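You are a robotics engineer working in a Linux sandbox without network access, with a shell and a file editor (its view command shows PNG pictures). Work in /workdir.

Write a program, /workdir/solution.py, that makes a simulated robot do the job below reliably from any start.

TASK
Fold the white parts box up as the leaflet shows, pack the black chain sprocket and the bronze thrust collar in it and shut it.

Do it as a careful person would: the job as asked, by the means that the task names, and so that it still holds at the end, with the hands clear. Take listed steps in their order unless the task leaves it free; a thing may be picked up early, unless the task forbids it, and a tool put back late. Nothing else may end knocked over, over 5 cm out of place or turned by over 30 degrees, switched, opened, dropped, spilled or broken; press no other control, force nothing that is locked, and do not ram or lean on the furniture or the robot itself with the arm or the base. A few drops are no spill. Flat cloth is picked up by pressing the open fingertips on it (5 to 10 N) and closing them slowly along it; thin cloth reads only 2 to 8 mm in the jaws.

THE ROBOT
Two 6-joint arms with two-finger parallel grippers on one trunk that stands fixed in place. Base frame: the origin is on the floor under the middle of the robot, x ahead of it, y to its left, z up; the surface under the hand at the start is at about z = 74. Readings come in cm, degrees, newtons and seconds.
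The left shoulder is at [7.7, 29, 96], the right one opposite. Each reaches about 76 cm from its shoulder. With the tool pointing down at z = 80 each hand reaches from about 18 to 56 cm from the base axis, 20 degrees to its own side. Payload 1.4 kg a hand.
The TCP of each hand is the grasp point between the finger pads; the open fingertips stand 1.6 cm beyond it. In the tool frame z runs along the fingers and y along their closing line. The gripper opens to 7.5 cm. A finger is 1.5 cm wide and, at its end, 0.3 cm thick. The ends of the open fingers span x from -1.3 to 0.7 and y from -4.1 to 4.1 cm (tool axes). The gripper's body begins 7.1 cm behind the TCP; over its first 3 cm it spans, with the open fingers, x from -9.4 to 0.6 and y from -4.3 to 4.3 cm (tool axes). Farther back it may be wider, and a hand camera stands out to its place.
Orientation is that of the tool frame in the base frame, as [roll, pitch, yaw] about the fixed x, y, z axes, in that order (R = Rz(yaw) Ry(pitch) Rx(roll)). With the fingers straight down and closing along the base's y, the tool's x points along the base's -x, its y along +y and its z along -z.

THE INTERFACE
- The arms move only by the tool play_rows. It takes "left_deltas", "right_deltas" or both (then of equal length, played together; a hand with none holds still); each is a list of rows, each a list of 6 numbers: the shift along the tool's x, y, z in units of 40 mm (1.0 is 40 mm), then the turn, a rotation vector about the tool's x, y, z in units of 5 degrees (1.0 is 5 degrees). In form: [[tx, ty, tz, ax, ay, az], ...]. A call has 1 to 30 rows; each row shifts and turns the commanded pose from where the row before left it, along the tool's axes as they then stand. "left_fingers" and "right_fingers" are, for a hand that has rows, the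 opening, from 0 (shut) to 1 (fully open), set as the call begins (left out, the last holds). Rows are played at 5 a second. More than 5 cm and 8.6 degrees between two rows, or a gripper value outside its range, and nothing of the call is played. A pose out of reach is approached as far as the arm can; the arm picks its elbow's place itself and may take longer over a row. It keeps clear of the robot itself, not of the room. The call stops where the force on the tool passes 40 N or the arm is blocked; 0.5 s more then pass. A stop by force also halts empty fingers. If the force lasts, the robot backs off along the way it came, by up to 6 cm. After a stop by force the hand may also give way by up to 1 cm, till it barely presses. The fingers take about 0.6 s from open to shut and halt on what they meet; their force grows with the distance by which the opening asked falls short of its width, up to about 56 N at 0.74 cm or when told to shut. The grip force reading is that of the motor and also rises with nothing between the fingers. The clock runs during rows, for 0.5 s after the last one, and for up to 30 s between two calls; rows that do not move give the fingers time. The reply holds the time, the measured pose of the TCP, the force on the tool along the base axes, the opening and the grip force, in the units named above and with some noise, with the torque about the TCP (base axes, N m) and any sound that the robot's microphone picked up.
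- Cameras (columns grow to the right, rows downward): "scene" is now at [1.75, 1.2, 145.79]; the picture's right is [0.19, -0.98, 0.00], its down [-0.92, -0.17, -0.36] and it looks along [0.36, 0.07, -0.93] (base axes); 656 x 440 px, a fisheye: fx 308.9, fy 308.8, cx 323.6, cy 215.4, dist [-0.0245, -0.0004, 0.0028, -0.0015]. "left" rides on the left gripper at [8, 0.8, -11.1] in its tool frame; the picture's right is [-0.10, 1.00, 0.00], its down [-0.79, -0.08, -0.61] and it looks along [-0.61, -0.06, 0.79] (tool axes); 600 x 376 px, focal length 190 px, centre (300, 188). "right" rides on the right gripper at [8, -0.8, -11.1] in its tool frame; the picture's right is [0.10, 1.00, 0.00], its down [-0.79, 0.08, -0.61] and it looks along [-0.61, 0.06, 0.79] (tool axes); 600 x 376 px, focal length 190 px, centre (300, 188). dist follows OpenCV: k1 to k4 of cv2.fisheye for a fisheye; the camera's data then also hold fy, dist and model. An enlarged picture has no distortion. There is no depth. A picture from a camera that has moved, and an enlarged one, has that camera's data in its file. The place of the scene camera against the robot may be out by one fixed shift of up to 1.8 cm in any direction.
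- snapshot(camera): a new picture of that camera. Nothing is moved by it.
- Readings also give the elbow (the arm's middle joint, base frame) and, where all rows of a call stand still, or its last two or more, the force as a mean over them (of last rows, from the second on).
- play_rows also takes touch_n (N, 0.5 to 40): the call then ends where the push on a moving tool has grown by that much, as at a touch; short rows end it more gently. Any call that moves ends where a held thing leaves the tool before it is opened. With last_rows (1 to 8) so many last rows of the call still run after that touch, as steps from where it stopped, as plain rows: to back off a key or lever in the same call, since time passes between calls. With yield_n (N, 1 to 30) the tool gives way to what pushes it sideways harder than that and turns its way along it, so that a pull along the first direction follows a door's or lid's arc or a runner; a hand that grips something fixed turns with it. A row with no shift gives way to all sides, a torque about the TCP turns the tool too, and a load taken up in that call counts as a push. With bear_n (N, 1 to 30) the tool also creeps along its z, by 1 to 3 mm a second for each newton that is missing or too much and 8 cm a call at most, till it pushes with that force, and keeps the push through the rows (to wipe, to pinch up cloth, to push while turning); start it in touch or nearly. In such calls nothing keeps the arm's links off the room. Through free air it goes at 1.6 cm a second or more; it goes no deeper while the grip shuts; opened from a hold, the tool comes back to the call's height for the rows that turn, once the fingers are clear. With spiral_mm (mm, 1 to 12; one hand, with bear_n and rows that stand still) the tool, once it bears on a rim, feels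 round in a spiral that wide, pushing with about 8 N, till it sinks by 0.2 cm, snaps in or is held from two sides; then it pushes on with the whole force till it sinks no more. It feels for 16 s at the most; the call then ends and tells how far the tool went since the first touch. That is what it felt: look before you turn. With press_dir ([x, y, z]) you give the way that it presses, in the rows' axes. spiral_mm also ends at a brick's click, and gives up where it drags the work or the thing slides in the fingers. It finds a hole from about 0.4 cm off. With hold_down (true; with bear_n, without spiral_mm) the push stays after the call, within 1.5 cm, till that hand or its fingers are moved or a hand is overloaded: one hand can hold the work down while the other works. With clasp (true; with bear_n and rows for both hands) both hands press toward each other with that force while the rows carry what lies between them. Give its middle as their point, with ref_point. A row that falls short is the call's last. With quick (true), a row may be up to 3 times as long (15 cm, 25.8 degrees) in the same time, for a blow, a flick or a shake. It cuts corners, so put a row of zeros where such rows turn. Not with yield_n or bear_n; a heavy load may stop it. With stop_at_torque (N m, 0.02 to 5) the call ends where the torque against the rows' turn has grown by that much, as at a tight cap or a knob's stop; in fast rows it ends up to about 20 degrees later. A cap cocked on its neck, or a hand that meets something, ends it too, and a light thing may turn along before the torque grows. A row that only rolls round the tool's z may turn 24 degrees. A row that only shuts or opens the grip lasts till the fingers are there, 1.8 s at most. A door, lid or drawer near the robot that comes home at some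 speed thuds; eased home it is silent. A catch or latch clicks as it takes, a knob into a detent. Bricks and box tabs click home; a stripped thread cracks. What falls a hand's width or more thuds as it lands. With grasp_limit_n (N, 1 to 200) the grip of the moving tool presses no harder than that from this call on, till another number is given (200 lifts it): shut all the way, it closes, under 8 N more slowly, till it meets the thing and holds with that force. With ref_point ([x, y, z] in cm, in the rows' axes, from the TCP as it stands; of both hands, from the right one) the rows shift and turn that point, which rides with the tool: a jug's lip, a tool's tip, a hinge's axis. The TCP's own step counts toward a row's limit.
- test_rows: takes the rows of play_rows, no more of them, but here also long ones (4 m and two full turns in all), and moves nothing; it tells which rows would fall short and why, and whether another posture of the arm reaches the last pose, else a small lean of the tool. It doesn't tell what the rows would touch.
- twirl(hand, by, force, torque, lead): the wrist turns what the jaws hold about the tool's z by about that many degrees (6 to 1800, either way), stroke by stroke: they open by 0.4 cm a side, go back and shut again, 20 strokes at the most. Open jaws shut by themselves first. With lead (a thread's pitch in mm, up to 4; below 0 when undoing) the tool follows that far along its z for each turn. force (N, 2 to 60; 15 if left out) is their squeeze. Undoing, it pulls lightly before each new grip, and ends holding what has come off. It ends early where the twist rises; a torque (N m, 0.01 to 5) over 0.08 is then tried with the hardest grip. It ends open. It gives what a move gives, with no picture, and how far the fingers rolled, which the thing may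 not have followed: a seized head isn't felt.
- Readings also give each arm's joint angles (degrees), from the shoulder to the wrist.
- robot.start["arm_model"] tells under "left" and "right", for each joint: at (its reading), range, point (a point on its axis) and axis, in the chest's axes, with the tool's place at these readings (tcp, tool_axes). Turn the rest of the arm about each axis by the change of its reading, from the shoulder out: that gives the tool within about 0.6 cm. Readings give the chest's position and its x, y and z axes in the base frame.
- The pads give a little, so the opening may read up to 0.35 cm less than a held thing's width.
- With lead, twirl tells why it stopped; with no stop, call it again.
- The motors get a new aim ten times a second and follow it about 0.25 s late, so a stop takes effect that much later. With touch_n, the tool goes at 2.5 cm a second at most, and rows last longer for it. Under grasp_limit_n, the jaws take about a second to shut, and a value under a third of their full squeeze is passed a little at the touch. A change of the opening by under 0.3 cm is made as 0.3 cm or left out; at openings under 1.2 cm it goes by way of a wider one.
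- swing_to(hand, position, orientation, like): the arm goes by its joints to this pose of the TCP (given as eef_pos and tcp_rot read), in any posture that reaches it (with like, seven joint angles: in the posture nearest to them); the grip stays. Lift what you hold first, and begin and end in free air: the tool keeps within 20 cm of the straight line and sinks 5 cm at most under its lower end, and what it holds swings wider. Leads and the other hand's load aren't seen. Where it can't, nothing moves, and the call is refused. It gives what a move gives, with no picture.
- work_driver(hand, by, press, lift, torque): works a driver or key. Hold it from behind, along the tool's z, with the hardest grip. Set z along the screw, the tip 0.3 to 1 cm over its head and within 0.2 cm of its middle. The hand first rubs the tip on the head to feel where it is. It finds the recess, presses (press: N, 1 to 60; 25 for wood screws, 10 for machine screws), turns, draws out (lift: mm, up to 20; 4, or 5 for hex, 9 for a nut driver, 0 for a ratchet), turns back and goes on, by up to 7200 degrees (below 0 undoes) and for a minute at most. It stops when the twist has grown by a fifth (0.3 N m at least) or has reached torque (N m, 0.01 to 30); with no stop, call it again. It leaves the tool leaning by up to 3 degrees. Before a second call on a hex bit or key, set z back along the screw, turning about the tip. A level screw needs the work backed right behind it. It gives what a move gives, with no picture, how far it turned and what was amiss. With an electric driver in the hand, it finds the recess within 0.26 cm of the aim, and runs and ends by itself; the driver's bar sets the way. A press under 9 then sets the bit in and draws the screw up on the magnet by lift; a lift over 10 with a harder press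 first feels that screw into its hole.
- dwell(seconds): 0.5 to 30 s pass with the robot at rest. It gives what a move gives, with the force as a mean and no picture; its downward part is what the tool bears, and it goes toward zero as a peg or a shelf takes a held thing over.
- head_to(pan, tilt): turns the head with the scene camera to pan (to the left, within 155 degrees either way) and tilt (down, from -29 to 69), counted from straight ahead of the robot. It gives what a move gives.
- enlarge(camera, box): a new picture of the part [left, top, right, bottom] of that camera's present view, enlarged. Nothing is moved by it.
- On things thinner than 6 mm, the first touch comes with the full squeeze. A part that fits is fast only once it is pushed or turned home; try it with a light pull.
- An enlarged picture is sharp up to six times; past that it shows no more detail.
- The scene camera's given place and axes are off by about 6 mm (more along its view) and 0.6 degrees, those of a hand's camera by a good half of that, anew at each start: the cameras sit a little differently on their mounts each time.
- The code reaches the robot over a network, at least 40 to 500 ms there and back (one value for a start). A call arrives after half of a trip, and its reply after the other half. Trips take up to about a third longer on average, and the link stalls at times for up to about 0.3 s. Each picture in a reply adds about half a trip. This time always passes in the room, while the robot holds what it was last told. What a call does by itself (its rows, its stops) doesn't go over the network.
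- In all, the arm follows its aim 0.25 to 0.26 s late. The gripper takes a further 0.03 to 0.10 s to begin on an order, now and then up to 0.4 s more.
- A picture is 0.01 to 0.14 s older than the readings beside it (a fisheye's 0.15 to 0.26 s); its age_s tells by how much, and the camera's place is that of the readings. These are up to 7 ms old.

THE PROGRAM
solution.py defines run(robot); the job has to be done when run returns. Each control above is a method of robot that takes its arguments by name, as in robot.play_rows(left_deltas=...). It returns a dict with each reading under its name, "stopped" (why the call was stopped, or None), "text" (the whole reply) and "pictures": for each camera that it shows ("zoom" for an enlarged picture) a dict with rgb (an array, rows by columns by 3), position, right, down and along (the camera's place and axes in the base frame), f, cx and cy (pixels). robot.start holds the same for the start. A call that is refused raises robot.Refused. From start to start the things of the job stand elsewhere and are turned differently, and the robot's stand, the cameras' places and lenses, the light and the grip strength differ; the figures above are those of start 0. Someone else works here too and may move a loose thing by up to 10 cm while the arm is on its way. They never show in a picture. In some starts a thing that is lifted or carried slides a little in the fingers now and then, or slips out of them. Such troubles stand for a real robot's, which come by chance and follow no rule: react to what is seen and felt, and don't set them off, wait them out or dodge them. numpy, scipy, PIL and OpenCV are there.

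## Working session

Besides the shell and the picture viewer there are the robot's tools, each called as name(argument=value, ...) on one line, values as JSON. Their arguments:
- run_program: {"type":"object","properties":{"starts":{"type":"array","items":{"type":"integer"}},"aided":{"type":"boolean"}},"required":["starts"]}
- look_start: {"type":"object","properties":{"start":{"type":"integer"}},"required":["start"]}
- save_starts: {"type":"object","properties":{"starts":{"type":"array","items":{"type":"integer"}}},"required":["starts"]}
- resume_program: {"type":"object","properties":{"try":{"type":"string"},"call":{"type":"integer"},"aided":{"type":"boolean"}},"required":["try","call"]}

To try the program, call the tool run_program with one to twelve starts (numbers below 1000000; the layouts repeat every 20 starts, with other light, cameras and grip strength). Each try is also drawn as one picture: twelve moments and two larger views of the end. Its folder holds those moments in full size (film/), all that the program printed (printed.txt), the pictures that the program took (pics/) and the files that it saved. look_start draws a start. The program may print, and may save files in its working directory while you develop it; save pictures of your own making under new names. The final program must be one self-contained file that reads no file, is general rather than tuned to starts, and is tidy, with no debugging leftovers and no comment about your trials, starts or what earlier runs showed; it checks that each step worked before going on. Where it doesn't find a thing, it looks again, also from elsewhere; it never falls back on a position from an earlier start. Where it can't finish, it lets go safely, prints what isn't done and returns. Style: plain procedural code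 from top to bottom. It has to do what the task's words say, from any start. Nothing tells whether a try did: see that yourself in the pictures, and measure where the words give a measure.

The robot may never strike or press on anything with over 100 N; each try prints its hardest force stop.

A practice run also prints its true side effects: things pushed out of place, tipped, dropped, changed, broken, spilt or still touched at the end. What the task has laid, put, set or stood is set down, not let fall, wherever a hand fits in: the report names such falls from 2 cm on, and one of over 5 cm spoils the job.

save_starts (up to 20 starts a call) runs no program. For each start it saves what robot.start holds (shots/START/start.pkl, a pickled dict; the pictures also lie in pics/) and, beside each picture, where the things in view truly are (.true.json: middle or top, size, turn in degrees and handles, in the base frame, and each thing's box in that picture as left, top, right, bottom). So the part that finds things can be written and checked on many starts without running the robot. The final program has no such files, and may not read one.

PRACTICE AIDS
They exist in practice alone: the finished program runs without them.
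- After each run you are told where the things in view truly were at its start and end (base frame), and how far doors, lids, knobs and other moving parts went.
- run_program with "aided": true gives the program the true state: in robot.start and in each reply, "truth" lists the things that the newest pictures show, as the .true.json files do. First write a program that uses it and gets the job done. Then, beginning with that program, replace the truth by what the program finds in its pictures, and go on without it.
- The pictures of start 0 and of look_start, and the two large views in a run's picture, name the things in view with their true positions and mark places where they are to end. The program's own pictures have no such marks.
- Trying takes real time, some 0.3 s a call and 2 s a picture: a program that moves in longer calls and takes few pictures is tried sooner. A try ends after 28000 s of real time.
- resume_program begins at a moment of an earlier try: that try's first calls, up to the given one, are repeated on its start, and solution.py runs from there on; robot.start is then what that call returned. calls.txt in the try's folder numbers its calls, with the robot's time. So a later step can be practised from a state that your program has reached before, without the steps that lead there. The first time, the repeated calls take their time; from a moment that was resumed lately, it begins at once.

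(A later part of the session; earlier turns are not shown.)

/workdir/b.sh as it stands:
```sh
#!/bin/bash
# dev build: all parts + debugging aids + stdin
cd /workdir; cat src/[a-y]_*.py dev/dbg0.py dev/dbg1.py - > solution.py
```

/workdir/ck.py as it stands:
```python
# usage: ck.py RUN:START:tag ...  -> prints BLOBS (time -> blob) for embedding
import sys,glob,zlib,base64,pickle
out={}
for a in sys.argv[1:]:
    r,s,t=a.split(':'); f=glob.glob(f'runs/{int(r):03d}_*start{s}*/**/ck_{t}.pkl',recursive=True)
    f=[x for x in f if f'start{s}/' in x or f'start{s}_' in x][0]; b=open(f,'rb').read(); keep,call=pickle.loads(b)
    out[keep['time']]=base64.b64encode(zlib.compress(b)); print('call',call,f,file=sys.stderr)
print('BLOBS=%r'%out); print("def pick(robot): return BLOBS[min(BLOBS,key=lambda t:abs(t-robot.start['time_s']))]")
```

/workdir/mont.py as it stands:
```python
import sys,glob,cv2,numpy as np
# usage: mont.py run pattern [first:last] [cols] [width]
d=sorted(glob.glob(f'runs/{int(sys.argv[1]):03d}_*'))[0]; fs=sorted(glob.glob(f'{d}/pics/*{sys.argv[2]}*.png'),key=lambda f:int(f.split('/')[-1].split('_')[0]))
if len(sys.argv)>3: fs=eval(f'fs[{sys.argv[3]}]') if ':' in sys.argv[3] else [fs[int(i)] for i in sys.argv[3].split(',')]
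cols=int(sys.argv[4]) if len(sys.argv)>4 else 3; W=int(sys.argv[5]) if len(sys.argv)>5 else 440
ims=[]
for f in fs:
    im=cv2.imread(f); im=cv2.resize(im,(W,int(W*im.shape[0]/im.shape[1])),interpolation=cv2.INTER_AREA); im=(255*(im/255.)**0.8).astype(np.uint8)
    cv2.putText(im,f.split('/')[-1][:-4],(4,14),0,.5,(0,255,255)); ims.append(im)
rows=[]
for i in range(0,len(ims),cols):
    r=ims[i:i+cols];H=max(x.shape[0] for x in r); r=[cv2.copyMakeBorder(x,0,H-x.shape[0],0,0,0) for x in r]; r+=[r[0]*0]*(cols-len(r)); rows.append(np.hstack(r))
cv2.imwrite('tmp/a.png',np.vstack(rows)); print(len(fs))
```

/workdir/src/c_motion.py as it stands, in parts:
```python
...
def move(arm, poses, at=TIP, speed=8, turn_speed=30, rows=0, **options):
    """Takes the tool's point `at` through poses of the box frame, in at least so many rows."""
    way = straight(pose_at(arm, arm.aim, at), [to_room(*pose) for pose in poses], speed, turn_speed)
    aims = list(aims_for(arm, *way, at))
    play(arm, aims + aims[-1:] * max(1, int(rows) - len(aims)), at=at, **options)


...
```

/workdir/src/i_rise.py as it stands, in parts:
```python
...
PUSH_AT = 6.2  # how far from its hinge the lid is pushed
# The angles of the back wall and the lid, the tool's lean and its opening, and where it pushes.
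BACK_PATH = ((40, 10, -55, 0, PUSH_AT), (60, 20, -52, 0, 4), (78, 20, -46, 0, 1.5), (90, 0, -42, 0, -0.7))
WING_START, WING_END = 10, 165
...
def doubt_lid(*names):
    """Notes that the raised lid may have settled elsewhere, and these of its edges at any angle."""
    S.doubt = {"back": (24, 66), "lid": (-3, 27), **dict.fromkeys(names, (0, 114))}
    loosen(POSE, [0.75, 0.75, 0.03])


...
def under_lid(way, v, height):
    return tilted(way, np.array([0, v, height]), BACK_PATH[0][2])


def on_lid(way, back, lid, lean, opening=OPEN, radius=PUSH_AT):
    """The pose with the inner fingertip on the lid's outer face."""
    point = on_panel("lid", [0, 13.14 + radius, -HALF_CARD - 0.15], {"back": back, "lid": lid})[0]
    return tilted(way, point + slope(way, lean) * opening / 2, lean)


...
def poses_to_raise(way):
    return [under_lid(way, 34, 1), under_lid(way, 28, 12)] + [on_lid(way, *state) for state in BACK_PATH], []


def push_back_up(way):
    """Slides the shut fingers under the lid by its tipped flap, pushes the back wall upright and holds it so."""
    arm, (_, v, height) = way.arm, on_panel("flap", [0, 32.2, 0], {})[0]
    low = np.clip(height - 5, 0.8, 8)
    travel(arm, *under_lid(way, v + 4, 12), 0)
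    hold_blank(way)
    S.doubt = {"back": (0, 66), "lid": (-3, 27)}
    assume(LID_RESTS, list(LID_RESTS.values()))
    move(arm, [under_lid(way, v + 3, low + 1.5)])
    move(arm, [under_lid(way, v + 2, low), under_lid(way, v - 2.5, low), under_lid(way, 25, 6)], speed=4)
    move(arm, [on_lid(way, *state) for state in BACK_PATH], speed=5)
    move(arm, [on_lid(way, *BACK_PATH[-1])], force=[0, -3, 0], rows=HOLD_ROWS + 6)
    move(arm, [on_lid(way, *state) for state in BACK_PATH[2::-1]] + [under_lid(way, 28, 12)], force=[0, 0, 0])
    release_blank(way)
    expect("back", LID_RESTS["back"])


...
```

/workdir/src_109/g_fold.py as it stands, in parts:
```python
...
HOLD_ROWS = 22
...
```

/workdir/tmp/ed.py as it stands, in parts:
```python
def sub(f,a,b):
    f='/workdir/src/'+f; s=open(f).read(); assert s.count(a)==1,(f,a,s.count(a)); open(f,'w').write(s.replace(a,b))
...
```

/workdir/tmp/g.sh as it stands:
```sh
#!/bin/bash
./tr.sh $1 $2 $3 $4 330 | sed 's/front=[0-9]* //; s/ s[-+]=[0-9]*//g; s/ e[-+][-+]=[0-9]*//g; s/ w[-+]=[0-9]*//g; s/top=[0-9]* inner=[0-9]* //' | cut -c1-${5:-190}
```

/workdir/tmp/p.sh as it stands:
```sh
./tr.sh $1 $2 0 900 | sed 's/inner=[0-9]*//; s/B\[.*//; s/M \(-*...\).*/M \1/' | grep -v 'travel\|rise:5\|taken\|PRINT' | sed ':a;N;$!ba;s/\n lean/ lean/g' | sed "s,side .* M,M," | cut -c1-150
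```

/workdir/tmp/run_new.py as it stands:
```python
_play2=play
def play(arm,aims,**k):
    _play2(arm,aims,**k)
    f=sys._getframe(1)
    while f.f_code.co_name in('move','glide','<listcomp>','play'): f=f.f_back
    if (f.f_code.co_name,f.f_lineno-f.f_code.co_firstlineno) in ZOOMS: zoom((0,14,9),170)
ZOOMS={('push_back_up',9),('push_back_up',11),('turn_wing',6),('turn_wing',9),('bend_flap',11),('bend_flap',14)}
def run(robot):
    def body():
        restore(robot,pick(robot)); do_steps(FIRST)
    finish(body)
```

```bash
cd /workdir && for r in runs/098_start100 runs/098_start103 runs/098_start57 runs/098_start62; do echo $r; grep -E "lift_lid|swing_lid" $r/trace.txt | sed 's/  */ /g; s/\[ /[/g; s/ \]/]/g; s/\. / /g; s/\.\]/]/g; s/front=[0-9]* //; s/top=[0-9]* //; s/inner=[0-9]* //; s/[sew][-+]*=[0-9]* //g' | cut -c1-150; done; python3 mont.py 110 zoom 0:4 2 600; sed -n 1,60p dev/dbg1.py
```

```text
runs/098_start100
#547 lift_lid:9 l [-1.2 28.8 2.4] d [-0.1 0.5 -0.3] F [-0 2 4] op 4.01 g 0 flap=61 B[36.3, 2.5, 74.1],-4,0
#548 lift_lid:10 l [-1.2 28.8 2.4] d [-0 0.1 -0.1] F [-0 3 7] op 0.24 g 29 flap=59 B[36.3, 2.5, 74.1],-4,0
#549 lift_lid:11 l [-1.2 17.4 18.6] d [-0.1 0.5 -0.1] F [-2 4 -1] op 0.24 g 29 lid=14 flap=67 B[36.3, 2.8, 74.2],-4,0
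#550 lift_lid:12 l [-1.2 17.4 18.6] d [-0.2 0.5 -0] F [-2 4 -1] op 0.24 g 29 lid=13 flap=67 B[36.3, 2.8, 74.1],-4,0
#551 lift_lid:13 l [-1.2 26.1 10.8] d [-0.3 0.6 -0.2] F [-1 0 3] op 0.24 g 29 flap=61 B[36.3, 2.8, 74.1],-4,0
#552 lift_lid:14 l [-1.2 26.1 10.8] d [-0.1 0.2 -0.1] F [-0 -2 3] op 4.05 g 0 flap=61 B[36.3, 2.8, 74.1],-4,0
#553 lift_lid:15 l [-1.2 25 18] d [-0.4 -0 -0.2] F [-5 0 -1] op 4.05 g 0 flap=61 B[36.3, 2.8, 74.1],-4,0
== 1111 #554 lift_lid lid l flap=61 B[36.3, 2.8, 74.1],-4,0
#555 swing_lid:5 l [-1.2 22.7 1.3] d [-0.2 0.6 -0] F [-2 4 2] op 0.00 g 39 back=19 flap=75 B[36.5, 2.7, 74.1],-5,0
#556 swing_lid:8 l [-1.2 16.1 8.2] d [0.6 1 1] F [0 8 2] op 0.00 g 39 back=30 lid=28 flap=62 B[36.6, 2.6, 74.1],-6,0
#557 swing_lid:8 l [-1.2 12.3 9.6] d [0.2 0.6 0.2] F [3 3 -3] op 3.71 g 0 back=62 lid=20 flap=61 B[36.6, 2.6, 74.1],-6,0
#558 swing_lid:8 l [-1.2 9.6 8.6] d [0.2 0.5 0.1] F [-1 2 -3] op 7.48 g 0 back=84 lid=19 B[36.6, 2.6, 74.1],-6,0
#559 swing_lid:8 l [-1.2 5.8 7.4] d [0.1 0.7 -0.3] F [-4 4 2] op 7.48 g 0 back=90 lid=50 flap=61 B[36.6, 2.6, 74.1],-6,0
#560 swing_lid:8 l [-1.2 5 6.5] d [0.1 0.9 -0.1] F [-1 6 7] op 7.48 g 0 back=90 lid=59 flap=61 B[36.6, 2.6, 74.1],-6,0
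#561 swing_lid:11 r [-1.2 -7.1 6.9] d [-0.3 -0.1 -0.4] F [0 -3 -4] op 0.00 g 42 back=90 lid=58 flap=62 B[36.7, 2.4, 74.1],-6,0
#562 swing_lid:12 r [-1.2 -12.5 10.5] d [-0.1 -0 0.2] F [-1 1 -2] op 0.00 g 43 back=90 lid=58 flap=62 B[36.7, 2.3, 74.1],-6,0
== 1130 #562 swing_lid lid l back=90 lid=58 flap=62 B[36.7, 2.3, 74.1],-6,0
runs/098_start103
#583 lift_lid:9 l [-1.2 28.6 2.5] d [0.1 0.4 -0.2] F [-0 1 3] op 4.00 g 0 flap=66 B[39.4, -0.5, 74.1],0,0
#584 lift_lid:10 l [-1.2 28.6 2.5] d [0.2 0 -0.1] F [-0 2 6] op 0.22 g 31 flap=65 B[39.4, -0.5, 74.1],0,0
#585 lift_lid:11 l [-1.2 17.4 18.6] d [-0.1 0.3 0.1] F [-1 6 -1] op 0.22 g 31 lid=14 flap=67 B[39.2, -0.2, 74.2],0,0
#586 lift_lid:12 l [-1.2 17.4 18.6] d [-0.1 0.2 0.1] F [-1 5 -1] op 0.22 g 30 lid=12 flap=67 B[39.2, -0.1, 74.1],1,0
#587 lift_lid:13 l [-1.2 25.8 10.8] d [0 0.5 0.1] F [0 -1 3] op 0.22 g 31 flap=66 B[39.4, 0.0, 74.1],-1,0
#588 lift_lid:14 l [-1.2 25.8 10.8] d [-0 0.2 0] F [-0 -1 2] op 4.03 g 0 flap=66 B[39.4, 0.0, 74.1],-1,0
#589 lift_lid:15 l [-1.2 25 18] d [-0.1 -0 -0.3] F [1 0 -2] op 4.03 g 0 flap=66 B[39.4, 0.0, 74.1],-1,0
== 1356 #590 lift_lid lid l flap=66 B[39.4, 0.0, 74.1],-1,0
#591 swing_lid:5 l [-1.2 22.6 1.5] d [-0.5 0.2 0.1] F [-1 5 4] op 0.00 g 41 back=20 flap=78 B[39.4, -0.1, 74.1],-1,0
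#592 swing_lid:8 l [-1.2 16.1 8.2] d [0.4 0.9 0.9] F [-1 9 3] op 0.00 g 41 back=32 lid=24 flap=63 B[39.6, -0.2, 74.1],-2,0
#593 swing_lid:8 l [-1.2 12.3 9.6] d [-0.1 0.1 -0] F [-1 2 -4] op 3.70 g 0 back=65 lid=17 flap=63 B[39.6, -0.2, 74.1],-2,0
#594 swing_lid:8 l [-1.2 9.6 8.6] d [0 -0.1 0.1] F [-4 2 3] op 7.47 g 0 back=87 lid=16 B[39.6, -0.2, 74.1],-2,0
#595 swing_lid:8 l [-1.2 5.8 7.4] d [0.1 0.6 -0.2] F [-4 5 2] op 7.47 g 0 back=90 lid=50 flap=63 B[39.6, -0.2, 74.1],-2,0
#596 swing_lid:8 l [-1.2 5 6.5] d [0.2 0.6 0.1] F [1 3 4] op 7.47 g 0 back=90 lid=59 flap=63 B[39.6, -0.2, 74.1],-2,0
#597 swing_lid:11 r [-1.2 -7.1 6.9] d [-0.1 0.2 -0.5] F [3 -2 -2] op 0.00 g 45 back=90 lid=59 flap=62 B[39.6, -0.2, 74.1],-2,0
#598 swing_lid:12 r [-1.2 -12.5 10.5] d [-0 0.3 -0.1] F [-1 1 -2] op 0.00 g 45 back=90 lid=59 flap=63 B[39.6, -0.3, 74.1],-2,0
== 1377 #598 swing_lid lid l back=90 lid=59 flap=63 B[39.6, -0.3, 74.1],-2,0
runs/098_start57
#611 lift_lid:9 l [-1.2 28.8 2.4] d [-0.1 0.3 -0.2] F [-0 1 2] op 3.99 g 0 flap=64 B[40.8, 0.4, 74.1],-9,0
#612 lift_lid:10 l [-1.2 28.8 2.4] d [-0 -0.1 -0.1] F [-2 1 6] op 0.23 g 32 flap=60 B[40.8, 0.4, 74.1],-9,0
#613 lift_lid:11 l [-1.2 17.4 18.6] d [-0.1 0.5 -0] F [-3 5 -2] op 0.23 g 32 lid=14 flap=66 B[40.8, 0.9, 74.2],-9,0
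#614 lift_lid:12 l [-1.2 17.4 18.6] d [-0.1 0.5 0] F [-3 4 -1] op 0.23 g 32 lid=13 flap=66 B[40.8, 0.9, 74.1],-9,0
#615 lift_lid:13 l [-1.2 26 10.8] d [0.2 0.7 0.1] F [1 1 2] op 0.23 g 32 flap=61 B[41.0, 1.0, 74.1],-10,0
#616 lift_lid:14 l [-1.2 26 10.8] d [0.2 0.3 0.1] F [-0 0 2] op 4.03 g 0 flap=61 B[41.0, 1.0, 74.1],-10,0
#617 lift_lid:15 l [-1.2 25 18] d [-0 -0.1 0.1] F [-6 -0 -2] op 4.03 g 0 flap=61 B[41.0, 1.0, 74.1],-10,0
== 1256 #618 lift_lid lid l back=19 flap=61 B[41.0, 1.0, 74.1],-10,0
#619 swing_lid:5 l [-1.2 22.6 1.5] d [-0 0.6 0.3] F [-2 5 4] op 0.00 g 37 back=20 flap=79 B[41.0, 0.9, 74.1],-11,0
#620 swing_lid:8 l [-1.2 16.1 8.2] d [0.7 1 1.7] F [0 8 3] op 0.00 g 37 back=40 lid=14 flap=69 B[41.1, 0.8, 74.1],-11,0
#621 swing_lid:8 l [-1.2 12.3 9.6] d [0.3 0.6 0.1] F [4 3 -2] op 3.70 g 0 back=68 lid=9 flap=64 B[41.1, 0.8, 74.1],-11,0
#622 swing_lid:8 l [-1.2 9.6 8.6] d [0.2 0.4 -0.1] F [-0 1 -4] op 7.50 g 0 back=90 lid=8 flap=64 B[41.1, 0.8, 74.1],-11,0
#623 swing_lid:8 l [-1.2 5.8 7.4] d [0.5 0.8 0.2] F [-5 3 2] op 7.50 g 0 back=90 lid=48 flap=64 B[41.1, 0.8, 74.1],-11,0
#624 swing_lid:8 l [-1.2 5 6.5] d [0.6 0.6 0] F [-0 2 4] op 7.50 g 0 back=90 lid=60 flap=64 B[41.1, 0.8, 74.1],-11,0
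#625 swing_lid:11 r [-1.2 -7.1 6.9] d [-0.9 -0.5 -0.7] F [-1 -1 -2] op 0.00 g 39 back=90 lid=61 flap=64 B[41.1, 0.8, 74.1],-11,0
#626 swing_lid:12 r [-1.2 -12.5 10.5] d [-0.2 -0.3 -0.3] F [-1 1 -3] op 0.00 g 39 back=90 lid=61 flap=64 B[41.1, 0.8, 74.1],-11,0
== 1276 #626 swing_lid lid l back=90 lid=61 flap=64 B[41.1, 0.8, 74.1],-11,0
runs/098_start62
#578 lift_lid:9 l [-1.2 29 2.3] d [-0.5 0.3 -0.2] F [-0 1 2] op 3.96 g 0 flap=57 B[36.1, 3.3, 74.1],-4,0
#579 lift_lid:10 l [-1.2 29 2.3] d [-0.4 0.1 -0.1] F [-2 4 8] op 0.22 g 29 flap=54 B[36.1, 3.3, 74.1],-4,0
#580 lift_lid:11 l [-1.2 17.4 18.6] d [-0.5 0.1 -0.4] F [-2 5 -2] op 0.22 g 29 back=29 lid=28 flap=68 B[35.5, 2.3, 74.6],-7,3
#581 lift_lid:12 l [-1.2 17.4 18.6] d [-0.5 0.1 -0.4] F [-3 4 -2] op 0.22 g 29 back=29 lid=28 flap=68 B[35.5, 2.3, 74.7],-7,3
#582 lift_lid:13 l [-1.2 26.3 10.8] d [0.5 0.3 0.1] F [1 0 2] op 0.22 g 29 back=13 lid=12 flap=54 B[36.0, 3.4, 74.7],-5,4
#583 lift_lid:14 l [-1.2 26.3 10.8] d [0.5 0.1 -0.1] F [1 -0 2] op 4.03 g 0 back=10 lid=10 flap=54 B[36.1, 3.5, 74.1],-6,0
#584 lift_lid:15 l [-1.2 25 18] d [0 -0.1 0.1] F [-5 1 -2] op 4.03 g 0 back=10 lid=10 flap=54 B[36.1, 3.5, 74.1],-6,0
== 1163 #585 lift_lid lid l back=10 lid=10 flap=54 B[36.1, 3.5, 74.1],-6,0
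#586 swing_lid:5 l [-1.2 23.1 1.1] d [-0.3 -0.1 -0] F [-1 2 2] op 0.00 g 40 back=10 lid=11 flap=57 B[36.2, 2.9, 74.2],-6,0
#587 swing_lid:8 l [-1.2 16.1 8.2] d [-0.1 0.1 -0.2] F [1 3 -2] op 0.00 g 41 back=28 lid=24 flap=57 B[36.4, 1.7, 74.2],-6,0
#588 swing_lid:8 l [-1.2 12.3 9.6] d [0.1 0.6 -0.1] F [2 3 -3] op 3.71 g 0 back=51 lid=25 flap=57 B[36.5, 1.6, 74.1],-6,0
#589 swing_lid:8 l [-1.2 9.6 8.6] d [0.3 0.2 0.1] F [-0 2 -3] op 7.49 g 0 back=73 lid=23 flap=57 B[36.4, 1.6, 74.1],-6,0
#590 swing_lid:8 l [-1.2 5.8 7.4] d [0 0.5 -0.1] F [-4 5 3] op 7.49 g 0 back=90 lid=35 flap=57 B[36.6, 1.5, 74.1],-7,0
#591 swing_lid:8 l [-1.2 5 6.5] d [0.7 0.9 0.6] F [-1 7 8] op 7.49 g 0 back=90 lid=37 flap=58 B[36.9, 1.1, 74.1],-8,0
#592 swing_lid:11 r [-1.2 -7.1 6.9] d [-0.4 -2.1 -2.1] F [2 -4 -2] op 0.00 g 44 back=90 lid=52 flap=52 B[37.2, 2.2, 74.1],-9,0
#593 swing_lid:12 r [-1.2 -12.5 10.5] d [-0 -0.1 -0.1] F [-1 2 -3] op 0.00 g 44 back=90 lid=53 flap=52 B[37.1, 2.3, 74.1],-9,0
== 1182 #593 swing_lid lid l back=90 lid=53 flap=52 B[37.1, 2.3, 74.1],-9,0
== 1240 #613 lift_lid lid l back=47 lid=28 flap=52 B[36.9, 2.1, 74.1],-8,0
#614 swing_lid:8 l [-1.2 16.1 8.2] d [-0.3 -0.1 -0.3] F [-0 0 3] op 0.00 g 42 back=47 lid=28 flap=52 B[36.9, 2.1, 74.1],-8,0
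#615 swing_lid:8 l [-1.2 12.3 9.6] d [-0.1 0.2 0.1] F [3 1 -3] op 3.71 g 0 back=57 lid=29 flap=52 B[36.9, 2.1, 74.1],-8,0
#616 swing_lid:8 l [-1.2 9.6 8.6] d [0.1 0.2 0.2] F [-1 1 -3] op 7.49 g 0 back=75 lid=34 flap=52 B[36.9, 2.1, 74.1],-8,0
#617 swing_lid:8 l [-1.2 5.8 7.4] d [-0 0.3 0] F [-4 2 3] op 7.49 g 0 back=90 lid=48 flap=52 B[36.9, 2.1, 74.1],-8,0
#618 swing_lid:8 l [-1.2 5 6.5] d [0 0.3 0.1] F [1 3 4] op 7.49 g 0 back=90 lid=58 flap=52 B[36.9, 2.1, 74.1],-8,0
#619 swing_lid:11 r [-1.2 -7.1 6.9] d [-0.4 -0.3 -0.4] F [2 1 -3] op 0.00 g 44 back=90 lid=58 flap=52 B[36.9, 2.1, 74.1],-8,0
#620 swing_lid:12 r [-1.2 -12.5 10.5] d [0.1 -0.1 0.1] F [0 0 -2] op 0.00 g 44 back=90 lid=58 flap=52 B[36.9, 2.1, 74.1],-8,0
== 1253 #620 swing_lid lid l back=90 lid=58 flap=52 B[36.9, 2.1, 74.1],-8,0
4
import sys, base64, zlib
LOG=[]; CALLS=[0]
class Counting:
    def __init__(s,r): s.r=r; s.Refused=r.Refused; s.start=r.start
    def __getattr__(s,n):
        def f(**k):
            CALLS[0]+=1; r=getattr(s.r,n)(**k)
            if 'truth' in r: S.truth={t['name']:t for t in r['truth']}
            return r
        return f
_read=read
def read(reply):
    for l in reply['text'].split('\n'):
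        if not l.startswith(('left_','right_','chest','head','time_s','left joints','right joints','stops so far')): trace('  >>',l[:200])
    S.time=reply['time_s']; S.grip={h:reply[h+'_gripper_force'] for h in HANDS}
    if 'out of reach' in reply['text']: trace('SHORT ROW')
    return _read(reply)
TN={'front':'front wall','top':'wall top','inner':'inner wall','back':'back wall','lid':'lid','flap':'lid flap'}
for s,a in ((-1,'left'),(1,'right')):
    TN['side',s]=a+' side'; TN['wing',s]=a+' lid wing'; TN['ear',s,-1]=a+' front ear'; TN['ear',s,1]=a+' back ear'
def short(n): return n if isinstance(n,str) else n[0][0]+''.join('-+'[k>0] for k in n[1:])
def true_x():
    x=S.x.copy(); T=getattr(S,'truth',{}); b=T.get('white parts box')
    for n,t in TN.items():
        if 'white parts box '+t in T: x[SLOT[n]]=np.radians(T['white parts box '+t]['now'])
    if b: x[:3]=b['centre'][0],b['centre'][1],np.radians(b['yaw'])
    else:
        _,_,ax,pv=panel_frames(np.r_[0,0,0,x[3:]])
        for n in ('back','front','lid','inner','flap'):
            t=T.get('white parts box '+TN[n])
            if t:
                k=NAMES.index(n); x[2]=np.arctan2(t['axis'][1],t['axis'][0])-np.arctan2(ax[k][1],ax[k][0]); x[:2]=t['pivot'][:2]-(spin(2,x[2])@pv[k])[:2]; break
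    if x[SLOT['front']]<0.8 and 'white parts box wall top' in T and 'white parts box inner wall' in T: x[SLOT['inner']]+=x[SLOT['top']]; x[SLOT['top']]=0
    x[2]=S.x[2]+(x[2]-S.x[2]+np.pi)%(2*np.pi)-np.pi
    return x
def state():
    T=getattr(S,'truth',{}); b=T.get('white parts box')
    return ' '.join(f"{short(n)}={T['white parts box '+t]['now']:.0f}" for n,t in TN.items() if 'white parts box '+t in T and abs(T['white parts box '+t]['now'])>1.5)+(f" B{b['centre']},{b['yaw']:.0f},{b['tilt']}" if b else '')
TRACE=open('trace.txt','w')
def trace(*a): print(*a,file=TRACE,flush=True)
def say(tag,out=False):
    trace('==',f'{S.time:.0f} #{CALLS[0]}',tag,state())
    if out: print(f'{S.time:.0f} #{CALLS[0]}',tag,state())
def savelog(): pickle.dump((S.arms,LOG,S.table_edge),open('log.pkl','wb'))
def parts_state(arm):
    T=getattr(S,'truth',{}); return f"tip {pose_at(arm,arm.q)[0].round(1)} est {np.round(S.parts,1).tolist()} "+' '.join(f"{k[:3]}{T[k]['centre']}t{T[k].get('tilt')}" for k in ('black chain sprocket','bronze thrust collar') if k in T)
_play=play
def play(arm,aims,**k):
    try: r=None; _play(arm,aims,**k); r=True
    except Failed as e: r=False; err=e
    f=sys._getframe(1)
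    while f.f_code.co_name in('move','glide','<listcomp>','play'): f=f.f_back
    at=k.get('at',TIP); aim=(pose_at(arm,arm.aim,at)[0]-[S.x[0],S.x[1],TABLE])@spin(2,S.x[2])
    trace(f'#{CALLS[0]} {f.f_code.co_name}:{f.f_lineno-f.f_code.co_firstlineno}',arm.hand[0],aim.round(1),'d',(where(arm,at)-aim).round(1),'F',(arm.felt@spin(2,S.x[2])).round(),f'op {arm.opening:.2f} g {S.grip[arm.hand]:.0f}','' if r else 'STOP',state() if f.f_code.co_name not in('take','convey','steer','set_down') else parts_state(arm))
    if not r: raise err
_see=see
def see(view,creases,roughly=False):
    x0,c0=S.x.copy(),S.cov.copy(); t=time.time(); ok=_see(view,creases,roughly); xt=true_x(); d=S.x-xt; LOG.append((view,x0.copy(),c0.copy(),creases,xt,roughly))
    wrong={short(n):round(float(np.degrees(d[SLOT[n]])),1) for n in NAMES[1:] if abs(d[SLOT[n]])>0.035}
    msg=f"  look {len(LOG)-1} #{CALLS[0]} {view.name[0]} ok={ok} {S.good.sum() if ok else 0}/{S.share if ok else 0:.2f} dpose {d[:2].round(1)} {np.degrees(d[2]):.1f} {wrong} {time.time()-t:.1f}s "+state(); trace(msg)
```

View /workdir/tmp/a.png

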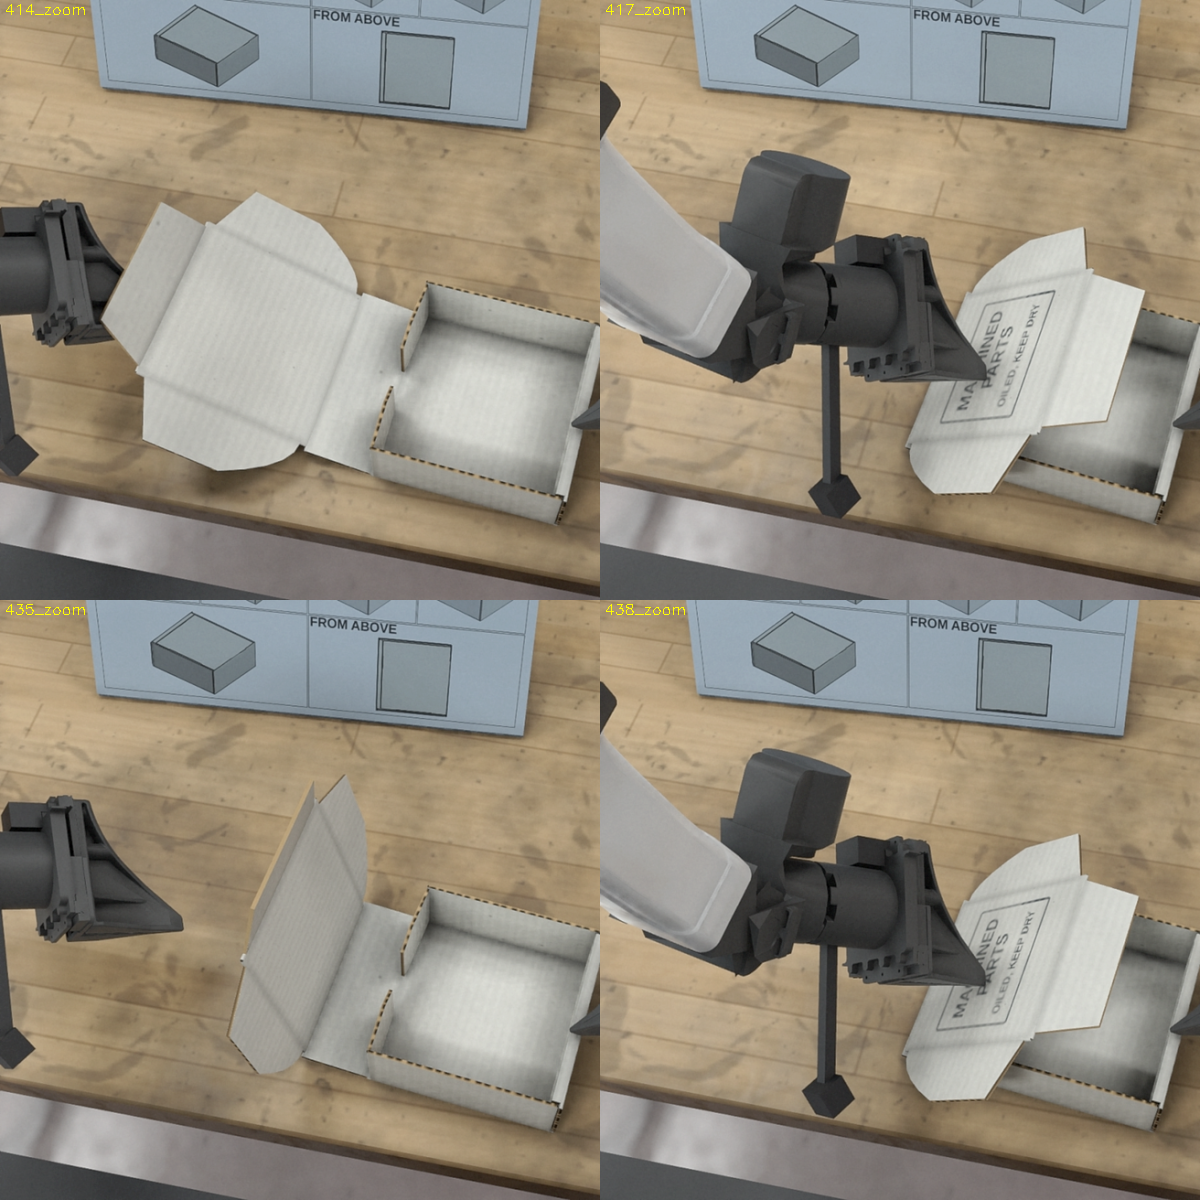

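```bash
cd /workdir && cat tmp/ed.py && cat src/h_two.py | sed -n 1,110p && cat src/k_pack.py && cat tmp/all.sh
```

```text
def sub(f,a,b):
    f='/workdir/src/'+f; s=open(f).read(); assert s.count(a)==1,(f,a,s.count(a)); open(f,'w').write(s.replace(a,b))
def cut(f,a,b,new=''):
    f='/workdir/src/'+f; s=open(f).read(); i=s.index(a); j=s.index(b,i); open(f,'w').write(s[:i]+new+s[j:])


# ---------------------------------------------------------------- folding with one hand while the other holds the blank

def on_panel(name, point, angles):
    """A point of the flat blank and its panel's axes, in the box frame, with creases at these angles."""
    x = np.r_[0, 0, 0, S.x[3:]]
    for crease, degrees in angles.items():
        x[SLOT[crease]] = np.radians(degrees)
    turn, shift = (frames[NAMES.index(name)] for frames in panel_frames(x)[:2])
    return turn @ point + shift - [0, 0, TABLE], turn


def on_blank(v, lean):
    """Poses that press on the flat blank at v, leaning towards +v."""
    return [(np.array([0, v, 2 * HALF_CARD]) + 2 * pointing(x)[:, 0], pointing(x, lean, 90)) for x in (0, 180)]


def at_front(heading, v=-6.9, height=6.1, u=0):
    """The pose that presses on the rolled wall, with the backs of the fingers nearly level."""
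    return np.array([u, v, height]), pointing(heading, 38, heading + 180)


def over(pose):
    """The pose drawn back along the fingers until they clear the walls."""
    point, R = pose
    return point - R[:, 2] * (8 - point[2]) / -R[2, 2], R


def hold_blank(way):
    holder = other(way.arm)
    travel(holder, *over(way.hold), 0, alone=False)
    touch_down(holder, way.hold, 12)


def release_blank(way):
    move(other(way.arm), [(way.hold[0] + [0, 0, 0.5], way.hold[1])], force=[0, 0, 0], rows=2)
    move(other(way.arm), [over(way.hold)])
    park(other(way.arm))


SIDE_LEAST = 74
EAR_START = 32  # closing the open fingers at this angle takes a straight ear along
EAR_END = {-1: 147, 1: 151}  # how far the front and the back ears are overbent
EAR_LEAST = {-1: 78, 1: 82}  # a back ear that stands out farther jams the back wall
BACK_EARS = ("ear", -1, 1), ("ear", 1, 1)


def on_ear(work, degrees, up=0):
    """The pose with the fingers astride the ear's top edge."""
    _, s, t = work.name
    point, turn = on_panel(work.name, [s * (11.3 + up), t * 11.1, 0], {work.name: degrees, ("side", s): 82 + up})
    x, z = np.array([0, work.facing, 0]), np.array([-s, 0, 0])
    return point, turn @ np.c_[x, np.cross(z, x), z]


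def ways_to_turn(ear, holds):
    """Each way to turn an ear while the other hand takes one of these holds."""
    ways = []
    for arm, facing, hold in product(S.arms.values(), (-1, 1), holds):
        way = SimpleNamespace(arm=arm, name=ear, facing=facing, hold=hold)
        held = [on_ear(way, x) for x in (EAR_START, 90, EAR_END[ear[2]])]
        free = [on_ear(way, x, 6) for x in (EAR_START, 90)]
        way.poses, way.ready = [(arm, held + free, 3.5), (other(arm), [hold] * 3 + [over(hold)] * 2, 0)], free[0]
        ways.append(way)
    return ways


def turn_ear(way):
    """Turns an ear in by its top edge and holds it overbent."""
    arm, name = way.arm, way.name
    start, end = max(angle(name), EAR_START), EAR_END[name[2]]
    rest, (point, R) = KEPT * end, on_ear(way, end)
    S.doubt = {name: (0, 115)}
    hold_blank(way)
    move(arm, [on_ear(way, start, up) for up in (6, 3, 0)], opening=OPEN if start < 60 else 4)
    move(arm, [on_ear(way, start)], opening=0, rows=4, grasp_limit_n=20)
    move(arm, [on_ear(way, x) for x in arc(start, end, 7.5)], turn_speed=40)
    short = (point - where(arm)) @ R[:, 1]
    move(arm, [(point + np.clip(short, -1.2, 1.2) * R[:, 1], R)], rows=HOLD_ROWS + 3)
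    move(arm, [on_ear(way, x) for x in arc(end, rest, 7.5)], turn_speed=40)
    move(arm, [on_ear(way, rest)], opening=3.5, rows=2)
    move(arm, [on_ear(way, rest, 6)])
    release_blank(way)
    expect(name, rest)


def fold_ear(ways):
    """Turns an ear in until it stays nearly square to its wall."""
    name = ways[0].name
    for spare in (3, 3, 1.5, 0, 0):
        way = arrive(ways)
        if angle(name) > EAR_LEAST[name[2]] + spare:
            return
        if angle(("side", name[1])) < 55:
            fold_flap(ways_to_fold(("side", name[1])), SIDE_LEAST)
        else:
            turn_ear(way)
    raise Failed(f"the {name} won't stay in")


def mend_ears():
    """Turns the back ears in again where they may have opened, as long as the back wall is down."""
    for ear in BACK_EARS:
        if angle(ear) < EAR_LEAST[1] + 1.5 and angle("back") < 30:
            S.doubt = {**S.doubt, ear: (60, 100)}
            fold_ear(ways_to_turn(ear, [at_front(x, u=-4.5 * ear[1]) for x in (70, 90, 110)]))


# The roll (the sum of the angles of the wall top's two creases), the tool's lean, its opening and its push.


# ---------------------------------------------------------------- handling the parts

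HUB_GRIP = 0.5  # the fingertips' height for taking a part by its hub, just over its flange
CARRY_HEIGHT = 7.8
LEANS = list(product(sorted(range(-35, 56, 5), key=abs), (0, 20, -20, 45, -45, 70, -70, 90)))  # how far, which way


def over_part(place, height, R):
    """Where the fingertips are at this height on their way to a part; leaning, they have to reach past its axis."""
    return np.r_[place + R[:2, 2] / R[2, 2] * (height - 2.5), TABLE + height]


def tools_at(arm, place):
    """The tool in each of its leans at a part's place, and how far it stays from the room (-9 where out of reach)."""
    back = np.degrees(np.arctan2(*(arm.base[:2] - place)[::-1]))
    turns = np.array([pointing(back + turn, lean, back + turn) for lean, turn in LEANS])
    q = aims_for(arm, np.array([[over_part(place, height, R) for R in turns] for height in (0.8, 8)]), turns)
    centres, radii = balls(arm, q, OPEN)
    sight = plate_gap(forward(arm, q[1])[2] + turns @ [6.5, 0, 1]) + 1.2  # the camera has to see past the base plate
    reserve = 6 * (q[..., 2].min(0) - arm.bend) - 2  # a nearly stretched arm can't follow a correction
    gaps = np.min([(room_gap(centres) - radii)[..., 2:].min((0, 2)), sight, reserve], 0)
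    return turns, np.where(slack(arm, q).min(0) > 6, gaps, -9)


def grips(arm, place, goals=None):
    """The first goal that a part can be carried to, and the least leaning tool for taking it and setting it there."""
    starts, gaps = tools_at(arm, place)
    for goal in [place] if goals is None else goals:
        ends, end_gaps = tools_at(arm, goal)
        good = np.minimum(gaps, end_gaps) > np.clip(gaps.max() - 0.3, -2.5, 1.2)
        if good.any():
            return goal, starts[good.argmax()], ends[good.argmax()]
    raise Failed("a part is out of reach")


def steer(arm, point, R, **options):
    """Goes to a pose and makes up for most of what the arm misses it by. Gives the point aimed at."""
    move(arm, [(point, R)], **options)
    miss = where(arm) - point
    if norm(miss) > 0.3:
        point = point - 0.6 * miss
        move(arm, [(point, R)])
    return point


def sight_part(arm, k):
    """Finds a part anew with the hand's camera; if need be from farther back, as a finger may hide it."""
    point, R = to_box(*pose_at(arm, arm.aim))
    for again in (False, True):
        if again:
            move(arm, [(point - R @ [3.5, 0, 0.5], R)])
        for place in find_discs(picture(arm.hand), *(S.parts[k][:, None] + np.arange(-11, 11, 0.2))):
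            if norm(place - S.parts[k]) < 7.5 and norm(place - [*S.parts, S.x[:2]]).argmin() == k:
                S.parts[k] = place
                return
    raise Failed("a part isn't where it was")


def take(arm, k, goals=None):
    """Looks at a part from near by, takes it by its hub and lifts it a little. Tells where and how to carry it."""
    start = grips(arm, S.parts[k], goals)[1]
    travel(arm, *to_box(over_part(S.parts[k], 8, start), start), OPEN)
    sight_part(arm, k)
    goal, start, end = grips(arm, S.parts[k], goals)
    glide(arm, aims_for(arm, over_part(S.parts[k], 8, start), start))
    move(arm, [to_box(over_part(S.parts[k], 5.5, start), start)], speed=6)
    sight_part(arm, k)
    move(arm, [to_box(over_part(S.parts[k], 2.5, start), start)], speed=6)
    point, turn = to_box(over_part(S.parts[k], 0.95, start), start)
    point = steer(arm, point - [0, 0, 0.5 * norm(turn[:2, 2]) / -turn[2, 2]], turn, speed=4)
    for up in (0, 0.5, 1):
        move(arm, [(point + [0, 0, up], turn)], opening=0, rows=4, grasp_limit_n=15)
        on_hub = arm.opening < 3.5
        move(arm, [(point + [0, 0, up + 0.5 * (not on_hub)], turn)], opening=max(arm.opening + 0.7, 3.6), rows=3)
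        if on_hub:
            break
    move(arm, [(point + [0, 0, up - 0.5], turn)], speed=2, force=[0, 0, -3], rows=3)
    for squeeze in (15, 50):
        move(arm, [(point + [0, 0, up - 0.5], turn)], opening=0, rows=3, grasp_limit_n=squeeze)
    arm.loaded = True
    convey(arm, [(point + [0, 0, 1.2], turn)], speed=4, force=[0, 0, 0])
    return goal, start, end


def convey(arm, poses, **options):
    """Moves the part in the fingers. It may shift in them, but not leave them."""
    for pose in poses:
        try:
            move(arm, [pose], **options)
        except Failed as trouble:
            if "left the tool" not in str(trouble) or arm.opening < 2:
                raise
            move(arm, [pose], **options)
        if arm.opening < 2:
            raise Failed("the part isn't in the fingers")


def set_down(arm, point, R):
    """Lowers the part in the fingers until it bears on what lies at this point, and lets go."""
    convey(arm, [(point + [0, 0, 2.2], R)], speed=6)
    point = steer(arm, point + [0, 0, 1.8], R)
    for _ in range(5):
        if arm.felt[2] > 5:
            break
        point = point - [0, 0, 0.45]
        convey(arm, [(point, R)], speed=1.5, rows=3)
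    move(arm, [(point, R)], opening=arm.opening + 1.2, rows=3)
    arm.loaded = False
    move(arm, [(point + 8.5 * R[:, 2] / R[2, 2], R)])


def put_aside():
    """Moves the parts to the right, off the blank's way and within easy reach."""
    arm, rim = S.arms["right"], blank_rims(S.x[None, POSE])[0, :, :2]
    xs, ys = np.arange(S.table_edge + 6, 52), np.arange(max(S.table_end + 6, -33), -10)
    spots = np.stack(np.meshgrid(xs, ys), -1).reshape(-1, 2)
    spots = spots[(abs(norm(spots - arm.base[:2]) - 34) < 11) & (room_gap(np.insert(spots, 2, TABLE, 1)) > 9)
                  & (norm(spots[:, None] - rim).min(1) > 6)]
    for k in np.argsort([place[1] for place in S.parts]):
        place, free = S.parts[k], spots[norm(spots - S.parts[k - 1]) > 9]
        worth = norm(free - [33, 10]) - 0.15 * norm(free - place)
        upright = grips(arm, place)[1][2, 2] < -0.999
        if len(free) and not (upright and norm(place - [33, 10]) > worth.max() - 3):
            spot, start, end = take(arm, k, free[np.argsort(-worth)[::4]])
            low = TABLE + 2.7
            convey(arm, [to_box(np.r_[S.parts[k], low], start), to_box(np.r_[spot, low], end)], speed=12)
            set_down(arm, *to_box(np.r_[spot, TABLE], end))
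            S.parts[k] = spot


def ways_to_pack():
    """The two parts side by side on the floor, set in with the fingers closing across the box."""
    ways = []
    for R, side in product(map(pointing, (90, 270)), (-1, 1)):
        spots = [np.array([u, 0, 2 * HALF_CARD]) + ahead * R[:, 0] for u, ahead in ((-2.9, 0.3), (2.9, 2.4))]
        past_lid = [(np.array([15 * side, v, CARRY_HEIGHT]), R) for v in (30, -1)] * int(np.cos(S.x[2]) < 0)
        poses = past_lid + [(spot + [0, 0, up], R) for spot in spots for up in (HUB_GRIP, 9)]
        ways.append(SimpleNamespace(arm=S.arms["right"], spots=spots, R=R, ready=(np.array([0, 0, 10]), R),
                                    past_lid=past_lid, poses=[(S.arms["right"], poses, 4.5)]))
    return ways


def parts_inside(view):
    """Where, in the box frame, a picture shows parts on the box's floor."""
    places = find_discs(view, *(S.x[:2, None] + np.arange(-10, 10, 0.2)))
    places = [to_box(np.r_[place, TABLE], DOWN)[0] for place in places]
    return [place for place in places if abs(place).max() < 6]


def pack(ways):
    """Sets the parts into the box, one by one, until both are seen in it."""
    for _ in range(4):
        way = arrive(ways)
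        arm, inside = way.arm, parts_inside(picture(way.arm.hand))
        if len(inside) >= 2:
            S.parts = []
            return
        if len(S.parts) != 2 - len(inside):
            find_parts(2 - len(inside))
        if not S.parts:
            raise Failed("a part isn't found")
        spot = max(way.spots, key=lambda spot: sum(norm(spot - place) for place in inside))
        if grips(arm, S.parts[0])[1][2, 2] > -0.96:  # taken with a lean, it would stand on its rim in the box
            put_aside()
        R = take(arm, 0)[1]
        poses = [to_box(np.r_[S.parts[0], TABLE + CARRY_HEIGHT], R), *way.past_lid, (spot + [0, 0, 7.5], way.R)]
        convey(arm, poses, speed=14, turn_speed=40)
        set_down(arm, spot, way.R)
        del S.parts[0]
    raise Failed("the parts aren't seen in the box")
#!/bin/bash
cd /workdir; for n in ${@:-$(seq 0 19)}; do echo $n; done | xargs -P2 -I{} sh -c 'python3 dry.py {} > tmp/dry_{}.txt 2>&1'
for n in ${@:-$(seq 0 19)}; do echo "== $n: drags $(grep -c ' drag ' tmp/dry_$n.txt) carries $(grep -c ' carry ' tmp/dry_$n.txt) | $(tail -1 tmp/dry_$n.txt)"; sed -n '/ roll_front/,$p' tmp/dry_$n.txt | grep -v "push_flap\|turn_wing \(8\|9\|10\) .*'flap'" | sed 's/ cpu.*//; s/^[0-9]*s [0-9]* //; s/arms.room.joint.table//; s/  */ /g' | uniq | tr '\n' ';' | cut -c1-700; echo; done
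```

```bash
cd /workdir && python3 - <<'E'
import sys; sys.path.insert(0,'tmp')
from ed import *
sub('i_rise.py',"BACK_PATH = ((40, 10, -55, 0, PUSH_AT), (60, 20, -52, 0, 4), (78, 20, -46, 0, 1.5), (90, 0, -42, 0, -0.7))",
"BACK_PATH = np.linspace((15, 8, -55, 0, 10.5), (90, 24, -42, 0, 12), 7)")
sub('i_rise.py',"""    move(arm, [under_lid(way, v + 2, low), under_lid(way, v - 2.5, low), under_lid(way, 25, 6)], speed=4)
    move(arm, [on_lid(way, *state) for state in BACK_PATH], speed=5)
    move(arm, [on_lid(way, *BACK_PATH[-1])], force=[0, -3, 0], rows=HOLD_ROWS + 6)
    move(arm, [on_lid(way, *state) for state in BACK_PATH[2::-1]] + [under_lid(way, 28, 12)], force=[0, 0, 0])
""","""    move(arm, [under_lid(way, v + 2, low), under_lid(way, v - 2.5, low), on_lid(way, *BACK_PATH[0])], speed=4)
    move(arm, [on_lid(way, *state) for state in BACK_PATH], speed=6)
    move(arm, [on_lid(way, *BACK_PATH[-1])], rows=HOLD_ROWS + 6)
    move(arm, [on_lid(way, *state) for state in BACK_PATH[:1:-1]] + [under_lid(way, 28, 12)])
""")
sub('i_rise.py',"[on_lid(way, *state) for state in BACK_PATH], []","[on_lid(way, *state) for state in BACK_PATH[::2]], []")
sub('i_rise.py','S.doubt = {"back": (0, 66), "lid": (-3, 27)}','S.doubt = {"back": (0, 66), "lid": (-3, 36)}')
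sub('i_rise.py','{"back": (24, 66), "lid": (-3, 27),','{"back": (24, 66), "lid": (-3, 36),')
E
(time tmp/all.sh 0 3) 2>&1 | cut -c1-900; (python3 ck.py 98:100:8; echo FIRST=8; cat tmp/run_new.py) | ./b.sh
```

```text
== 0: drags 0 carries 3 | 927s 409 shut_lid lid l cpu 0.1
roll_front r;fold_flap flap l;raise_back lid l; carry r to [41. 6.] 30.0;fold_wing ('wing', 1) l;fold_wing ('wing', -1) l;bend_flap lid l; carry r to [44. -3.] 14.0;pack r;shut_lid lid l;

== 3: drags 1 carries 3 | 946s 415 shut_lid lid l cpu 1.3
roll_front r;fold_flap flap l;raise_back lid l; carry r to [41. 3.] 25.0;fold_wing ('wing', 1) l;fold_wing ('wing', -1) l;bend_flap lid l;pack r; carry r to [45.5 3. ] 17.0;shut_lid lid l;


real	0m4.782s
user	0m8.514s
sys	0m0.301s
call 328 runs/098_start100/ck_8.pkl
```

resume_program(try="098_start100", call=328, aided=true)

```text
start 100: the program ran to its end; ended at 1175 s after 237 calls; force stops 0; side effects: none; picture: runs/111_start100/film.png
truly, at the start (base frame, cm): white parts box middle [39.0, 14.9, 74.1], turned 6.0 degrees; black chain sprocket middle [40.5, -20.7, 74.8], turned -58.0 degrees; white parts box inside top [39.0, 15.1, 74.3], turned 6.0 degrees; bronze thrust collar middle [61.5, -8.5, 74.8], turned -108.0 degrees; white parts box left side middle [28.7, 13.7, 74.1], turned to -0.0 degrees (shut 90.0, open 0.0); white parts box left front ear middle [29.8, 3.6, 74.1], turned to -0.0 degrees (shut 90.0, open 0.0); white parts box left back ear middle [27.6, 23.9, 74.1], turned to 0.0 degrees (shut 90.0, open 0.0); white parts box front wall middle [40.2, 4.5, 74.1], turned to -0.0 degrees (shut 90.0, open 0.0); white parts box wall top middle [40.5, 1.5, 74.1], turned to -0.0 degrees (shut 90.0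, open 0.0); white parts box back wall middle [37.9, 25.3, 74.1], turned to -0.0 degrees (shut 90.0, open 0.0); white parts box inner wall middle [40.9, -1.6, 74.1], turned to -0.0 degrees (shut 90.0, open 0.0); white parts box right side middle [49.4, 16.1, 74.1], turned to -0.0 degrees (shut 90.0, open 0.0); white parts box right front ear middle [50.5, 5.9, 74.1], turned to -0.0 degrees (shut 90.0, open 0.0); white parts box left lid wing middle [27.5, 34.4, 74.1], turned to 0.0 degrees (shut 90.0, open 0.0); white parts box right back ear middle [48.2, 26.3, 74.1], turned to 0.0 degrees (shut 90.0, open 0.0); white parts box lid middle [36.8, 35.1, 74.1], turned to 0.0 degrees (shut 90.0, open 0.0)
truly, at the end (base frame, cm): white parts box middle [40.1, -0.1, 74.1], turned 2.0 degrees; black chain sprocket middle [37.3, -0.9, 75.1], turned -26.0 degrees; white parts box inside top [40.0, 0.1, 74.3], turned 2.0 degrees; bronze thrust collar middle [42.9, -3.0, 75.1], turned -33.0 degrees; white parts box wall top middle [40.3, -7.4, 79.7], turned to 84.7 degrees (shut 90.0, open 0.0); white parts box left back ear middle [35.0, 7.1, 76.9], turned to 89.5 degrees (shut 90.0, open 0.0); white parts box back wall middle [39.8, 7.7, 76.9], turned to 87.8 degrees (shut 90.0, open 0.0); white parts box front wall middle [40.4, -7.7, 76.9], turned to 89.5 degrees (shut 90.0, open 0.0); white parts box inner wall middle [40.3, -7.0, 77.0], turned to 94.5 degrees (shut 90.0, open 0.0); white parts box lid flap middle [40.3, -6.6, 77.0], turned to 86.0 degrees (shut 90.0, open 0.0); white parts box right back ear middle [44.5, 7.5, 76.9], turned to 89.6 degrees (shut 90.0, open 0.0); white parts box left side middle [32.4, -0.4, 76.9], turned to 89.5 degrees (shut 90.0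, open 0.0); white parts box left lid wing middle [33.0, 0.1, 77.3], turned to 94.9 degrees (shut 90.0, open 0.0); white parts box lid middle [40.0, 0.6, 79.4], turned to 93.8 degrees (shut 90.0, open 0.0)
truly, parts that move: white parts box left side turns from 90 (shut) to 0 (open) degrees: -0 at the start, -0 to 91.4 on the way, 89.5 at the end; white parts box left front ear turns from 90 (shut) to 0 (open) degrees: -0 at the start, -0 to 90 on the way, 89.6 at the end; white parts box left back ear turns from 90 (shut) to 0 (open) degrees: 0 at the start, 0 to 90.1 on the way, 89.5 at the end; white parts box front wall turns from 90 (shut) to 0 (open) degrees: -0 at the start, -0 to 90.5 on the way, 89.5 at the end; white parts box wall top turns from 90 (shut) to 0 (open) degrees: -0 at the start, -0 to 85.1 on the way, 84.7 at the end; white parts box back wall turns from 90 (shut) to 0 (open) degrees: -0 at the start, -0 to 90.5 on the way, 87.8 at the end; white parts box inner wall turns from 90 (shut) to 0 (open) degrees: -0 at the start, -0 to 94.5 on the way, 94.5 at the end; white parts box right side turns from 90 (shut) to 0 (open) degrees: -0 at the start, -0 to 89.5 on the way, 89.5 at the end
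1174 #565 end front=90 top=85 inner=94 back=88 lid=94 flap=86 s-=90 w-=95 e-+=90 e++=90 B[40.1, -0.1, 74.1],2,0
real 662
```

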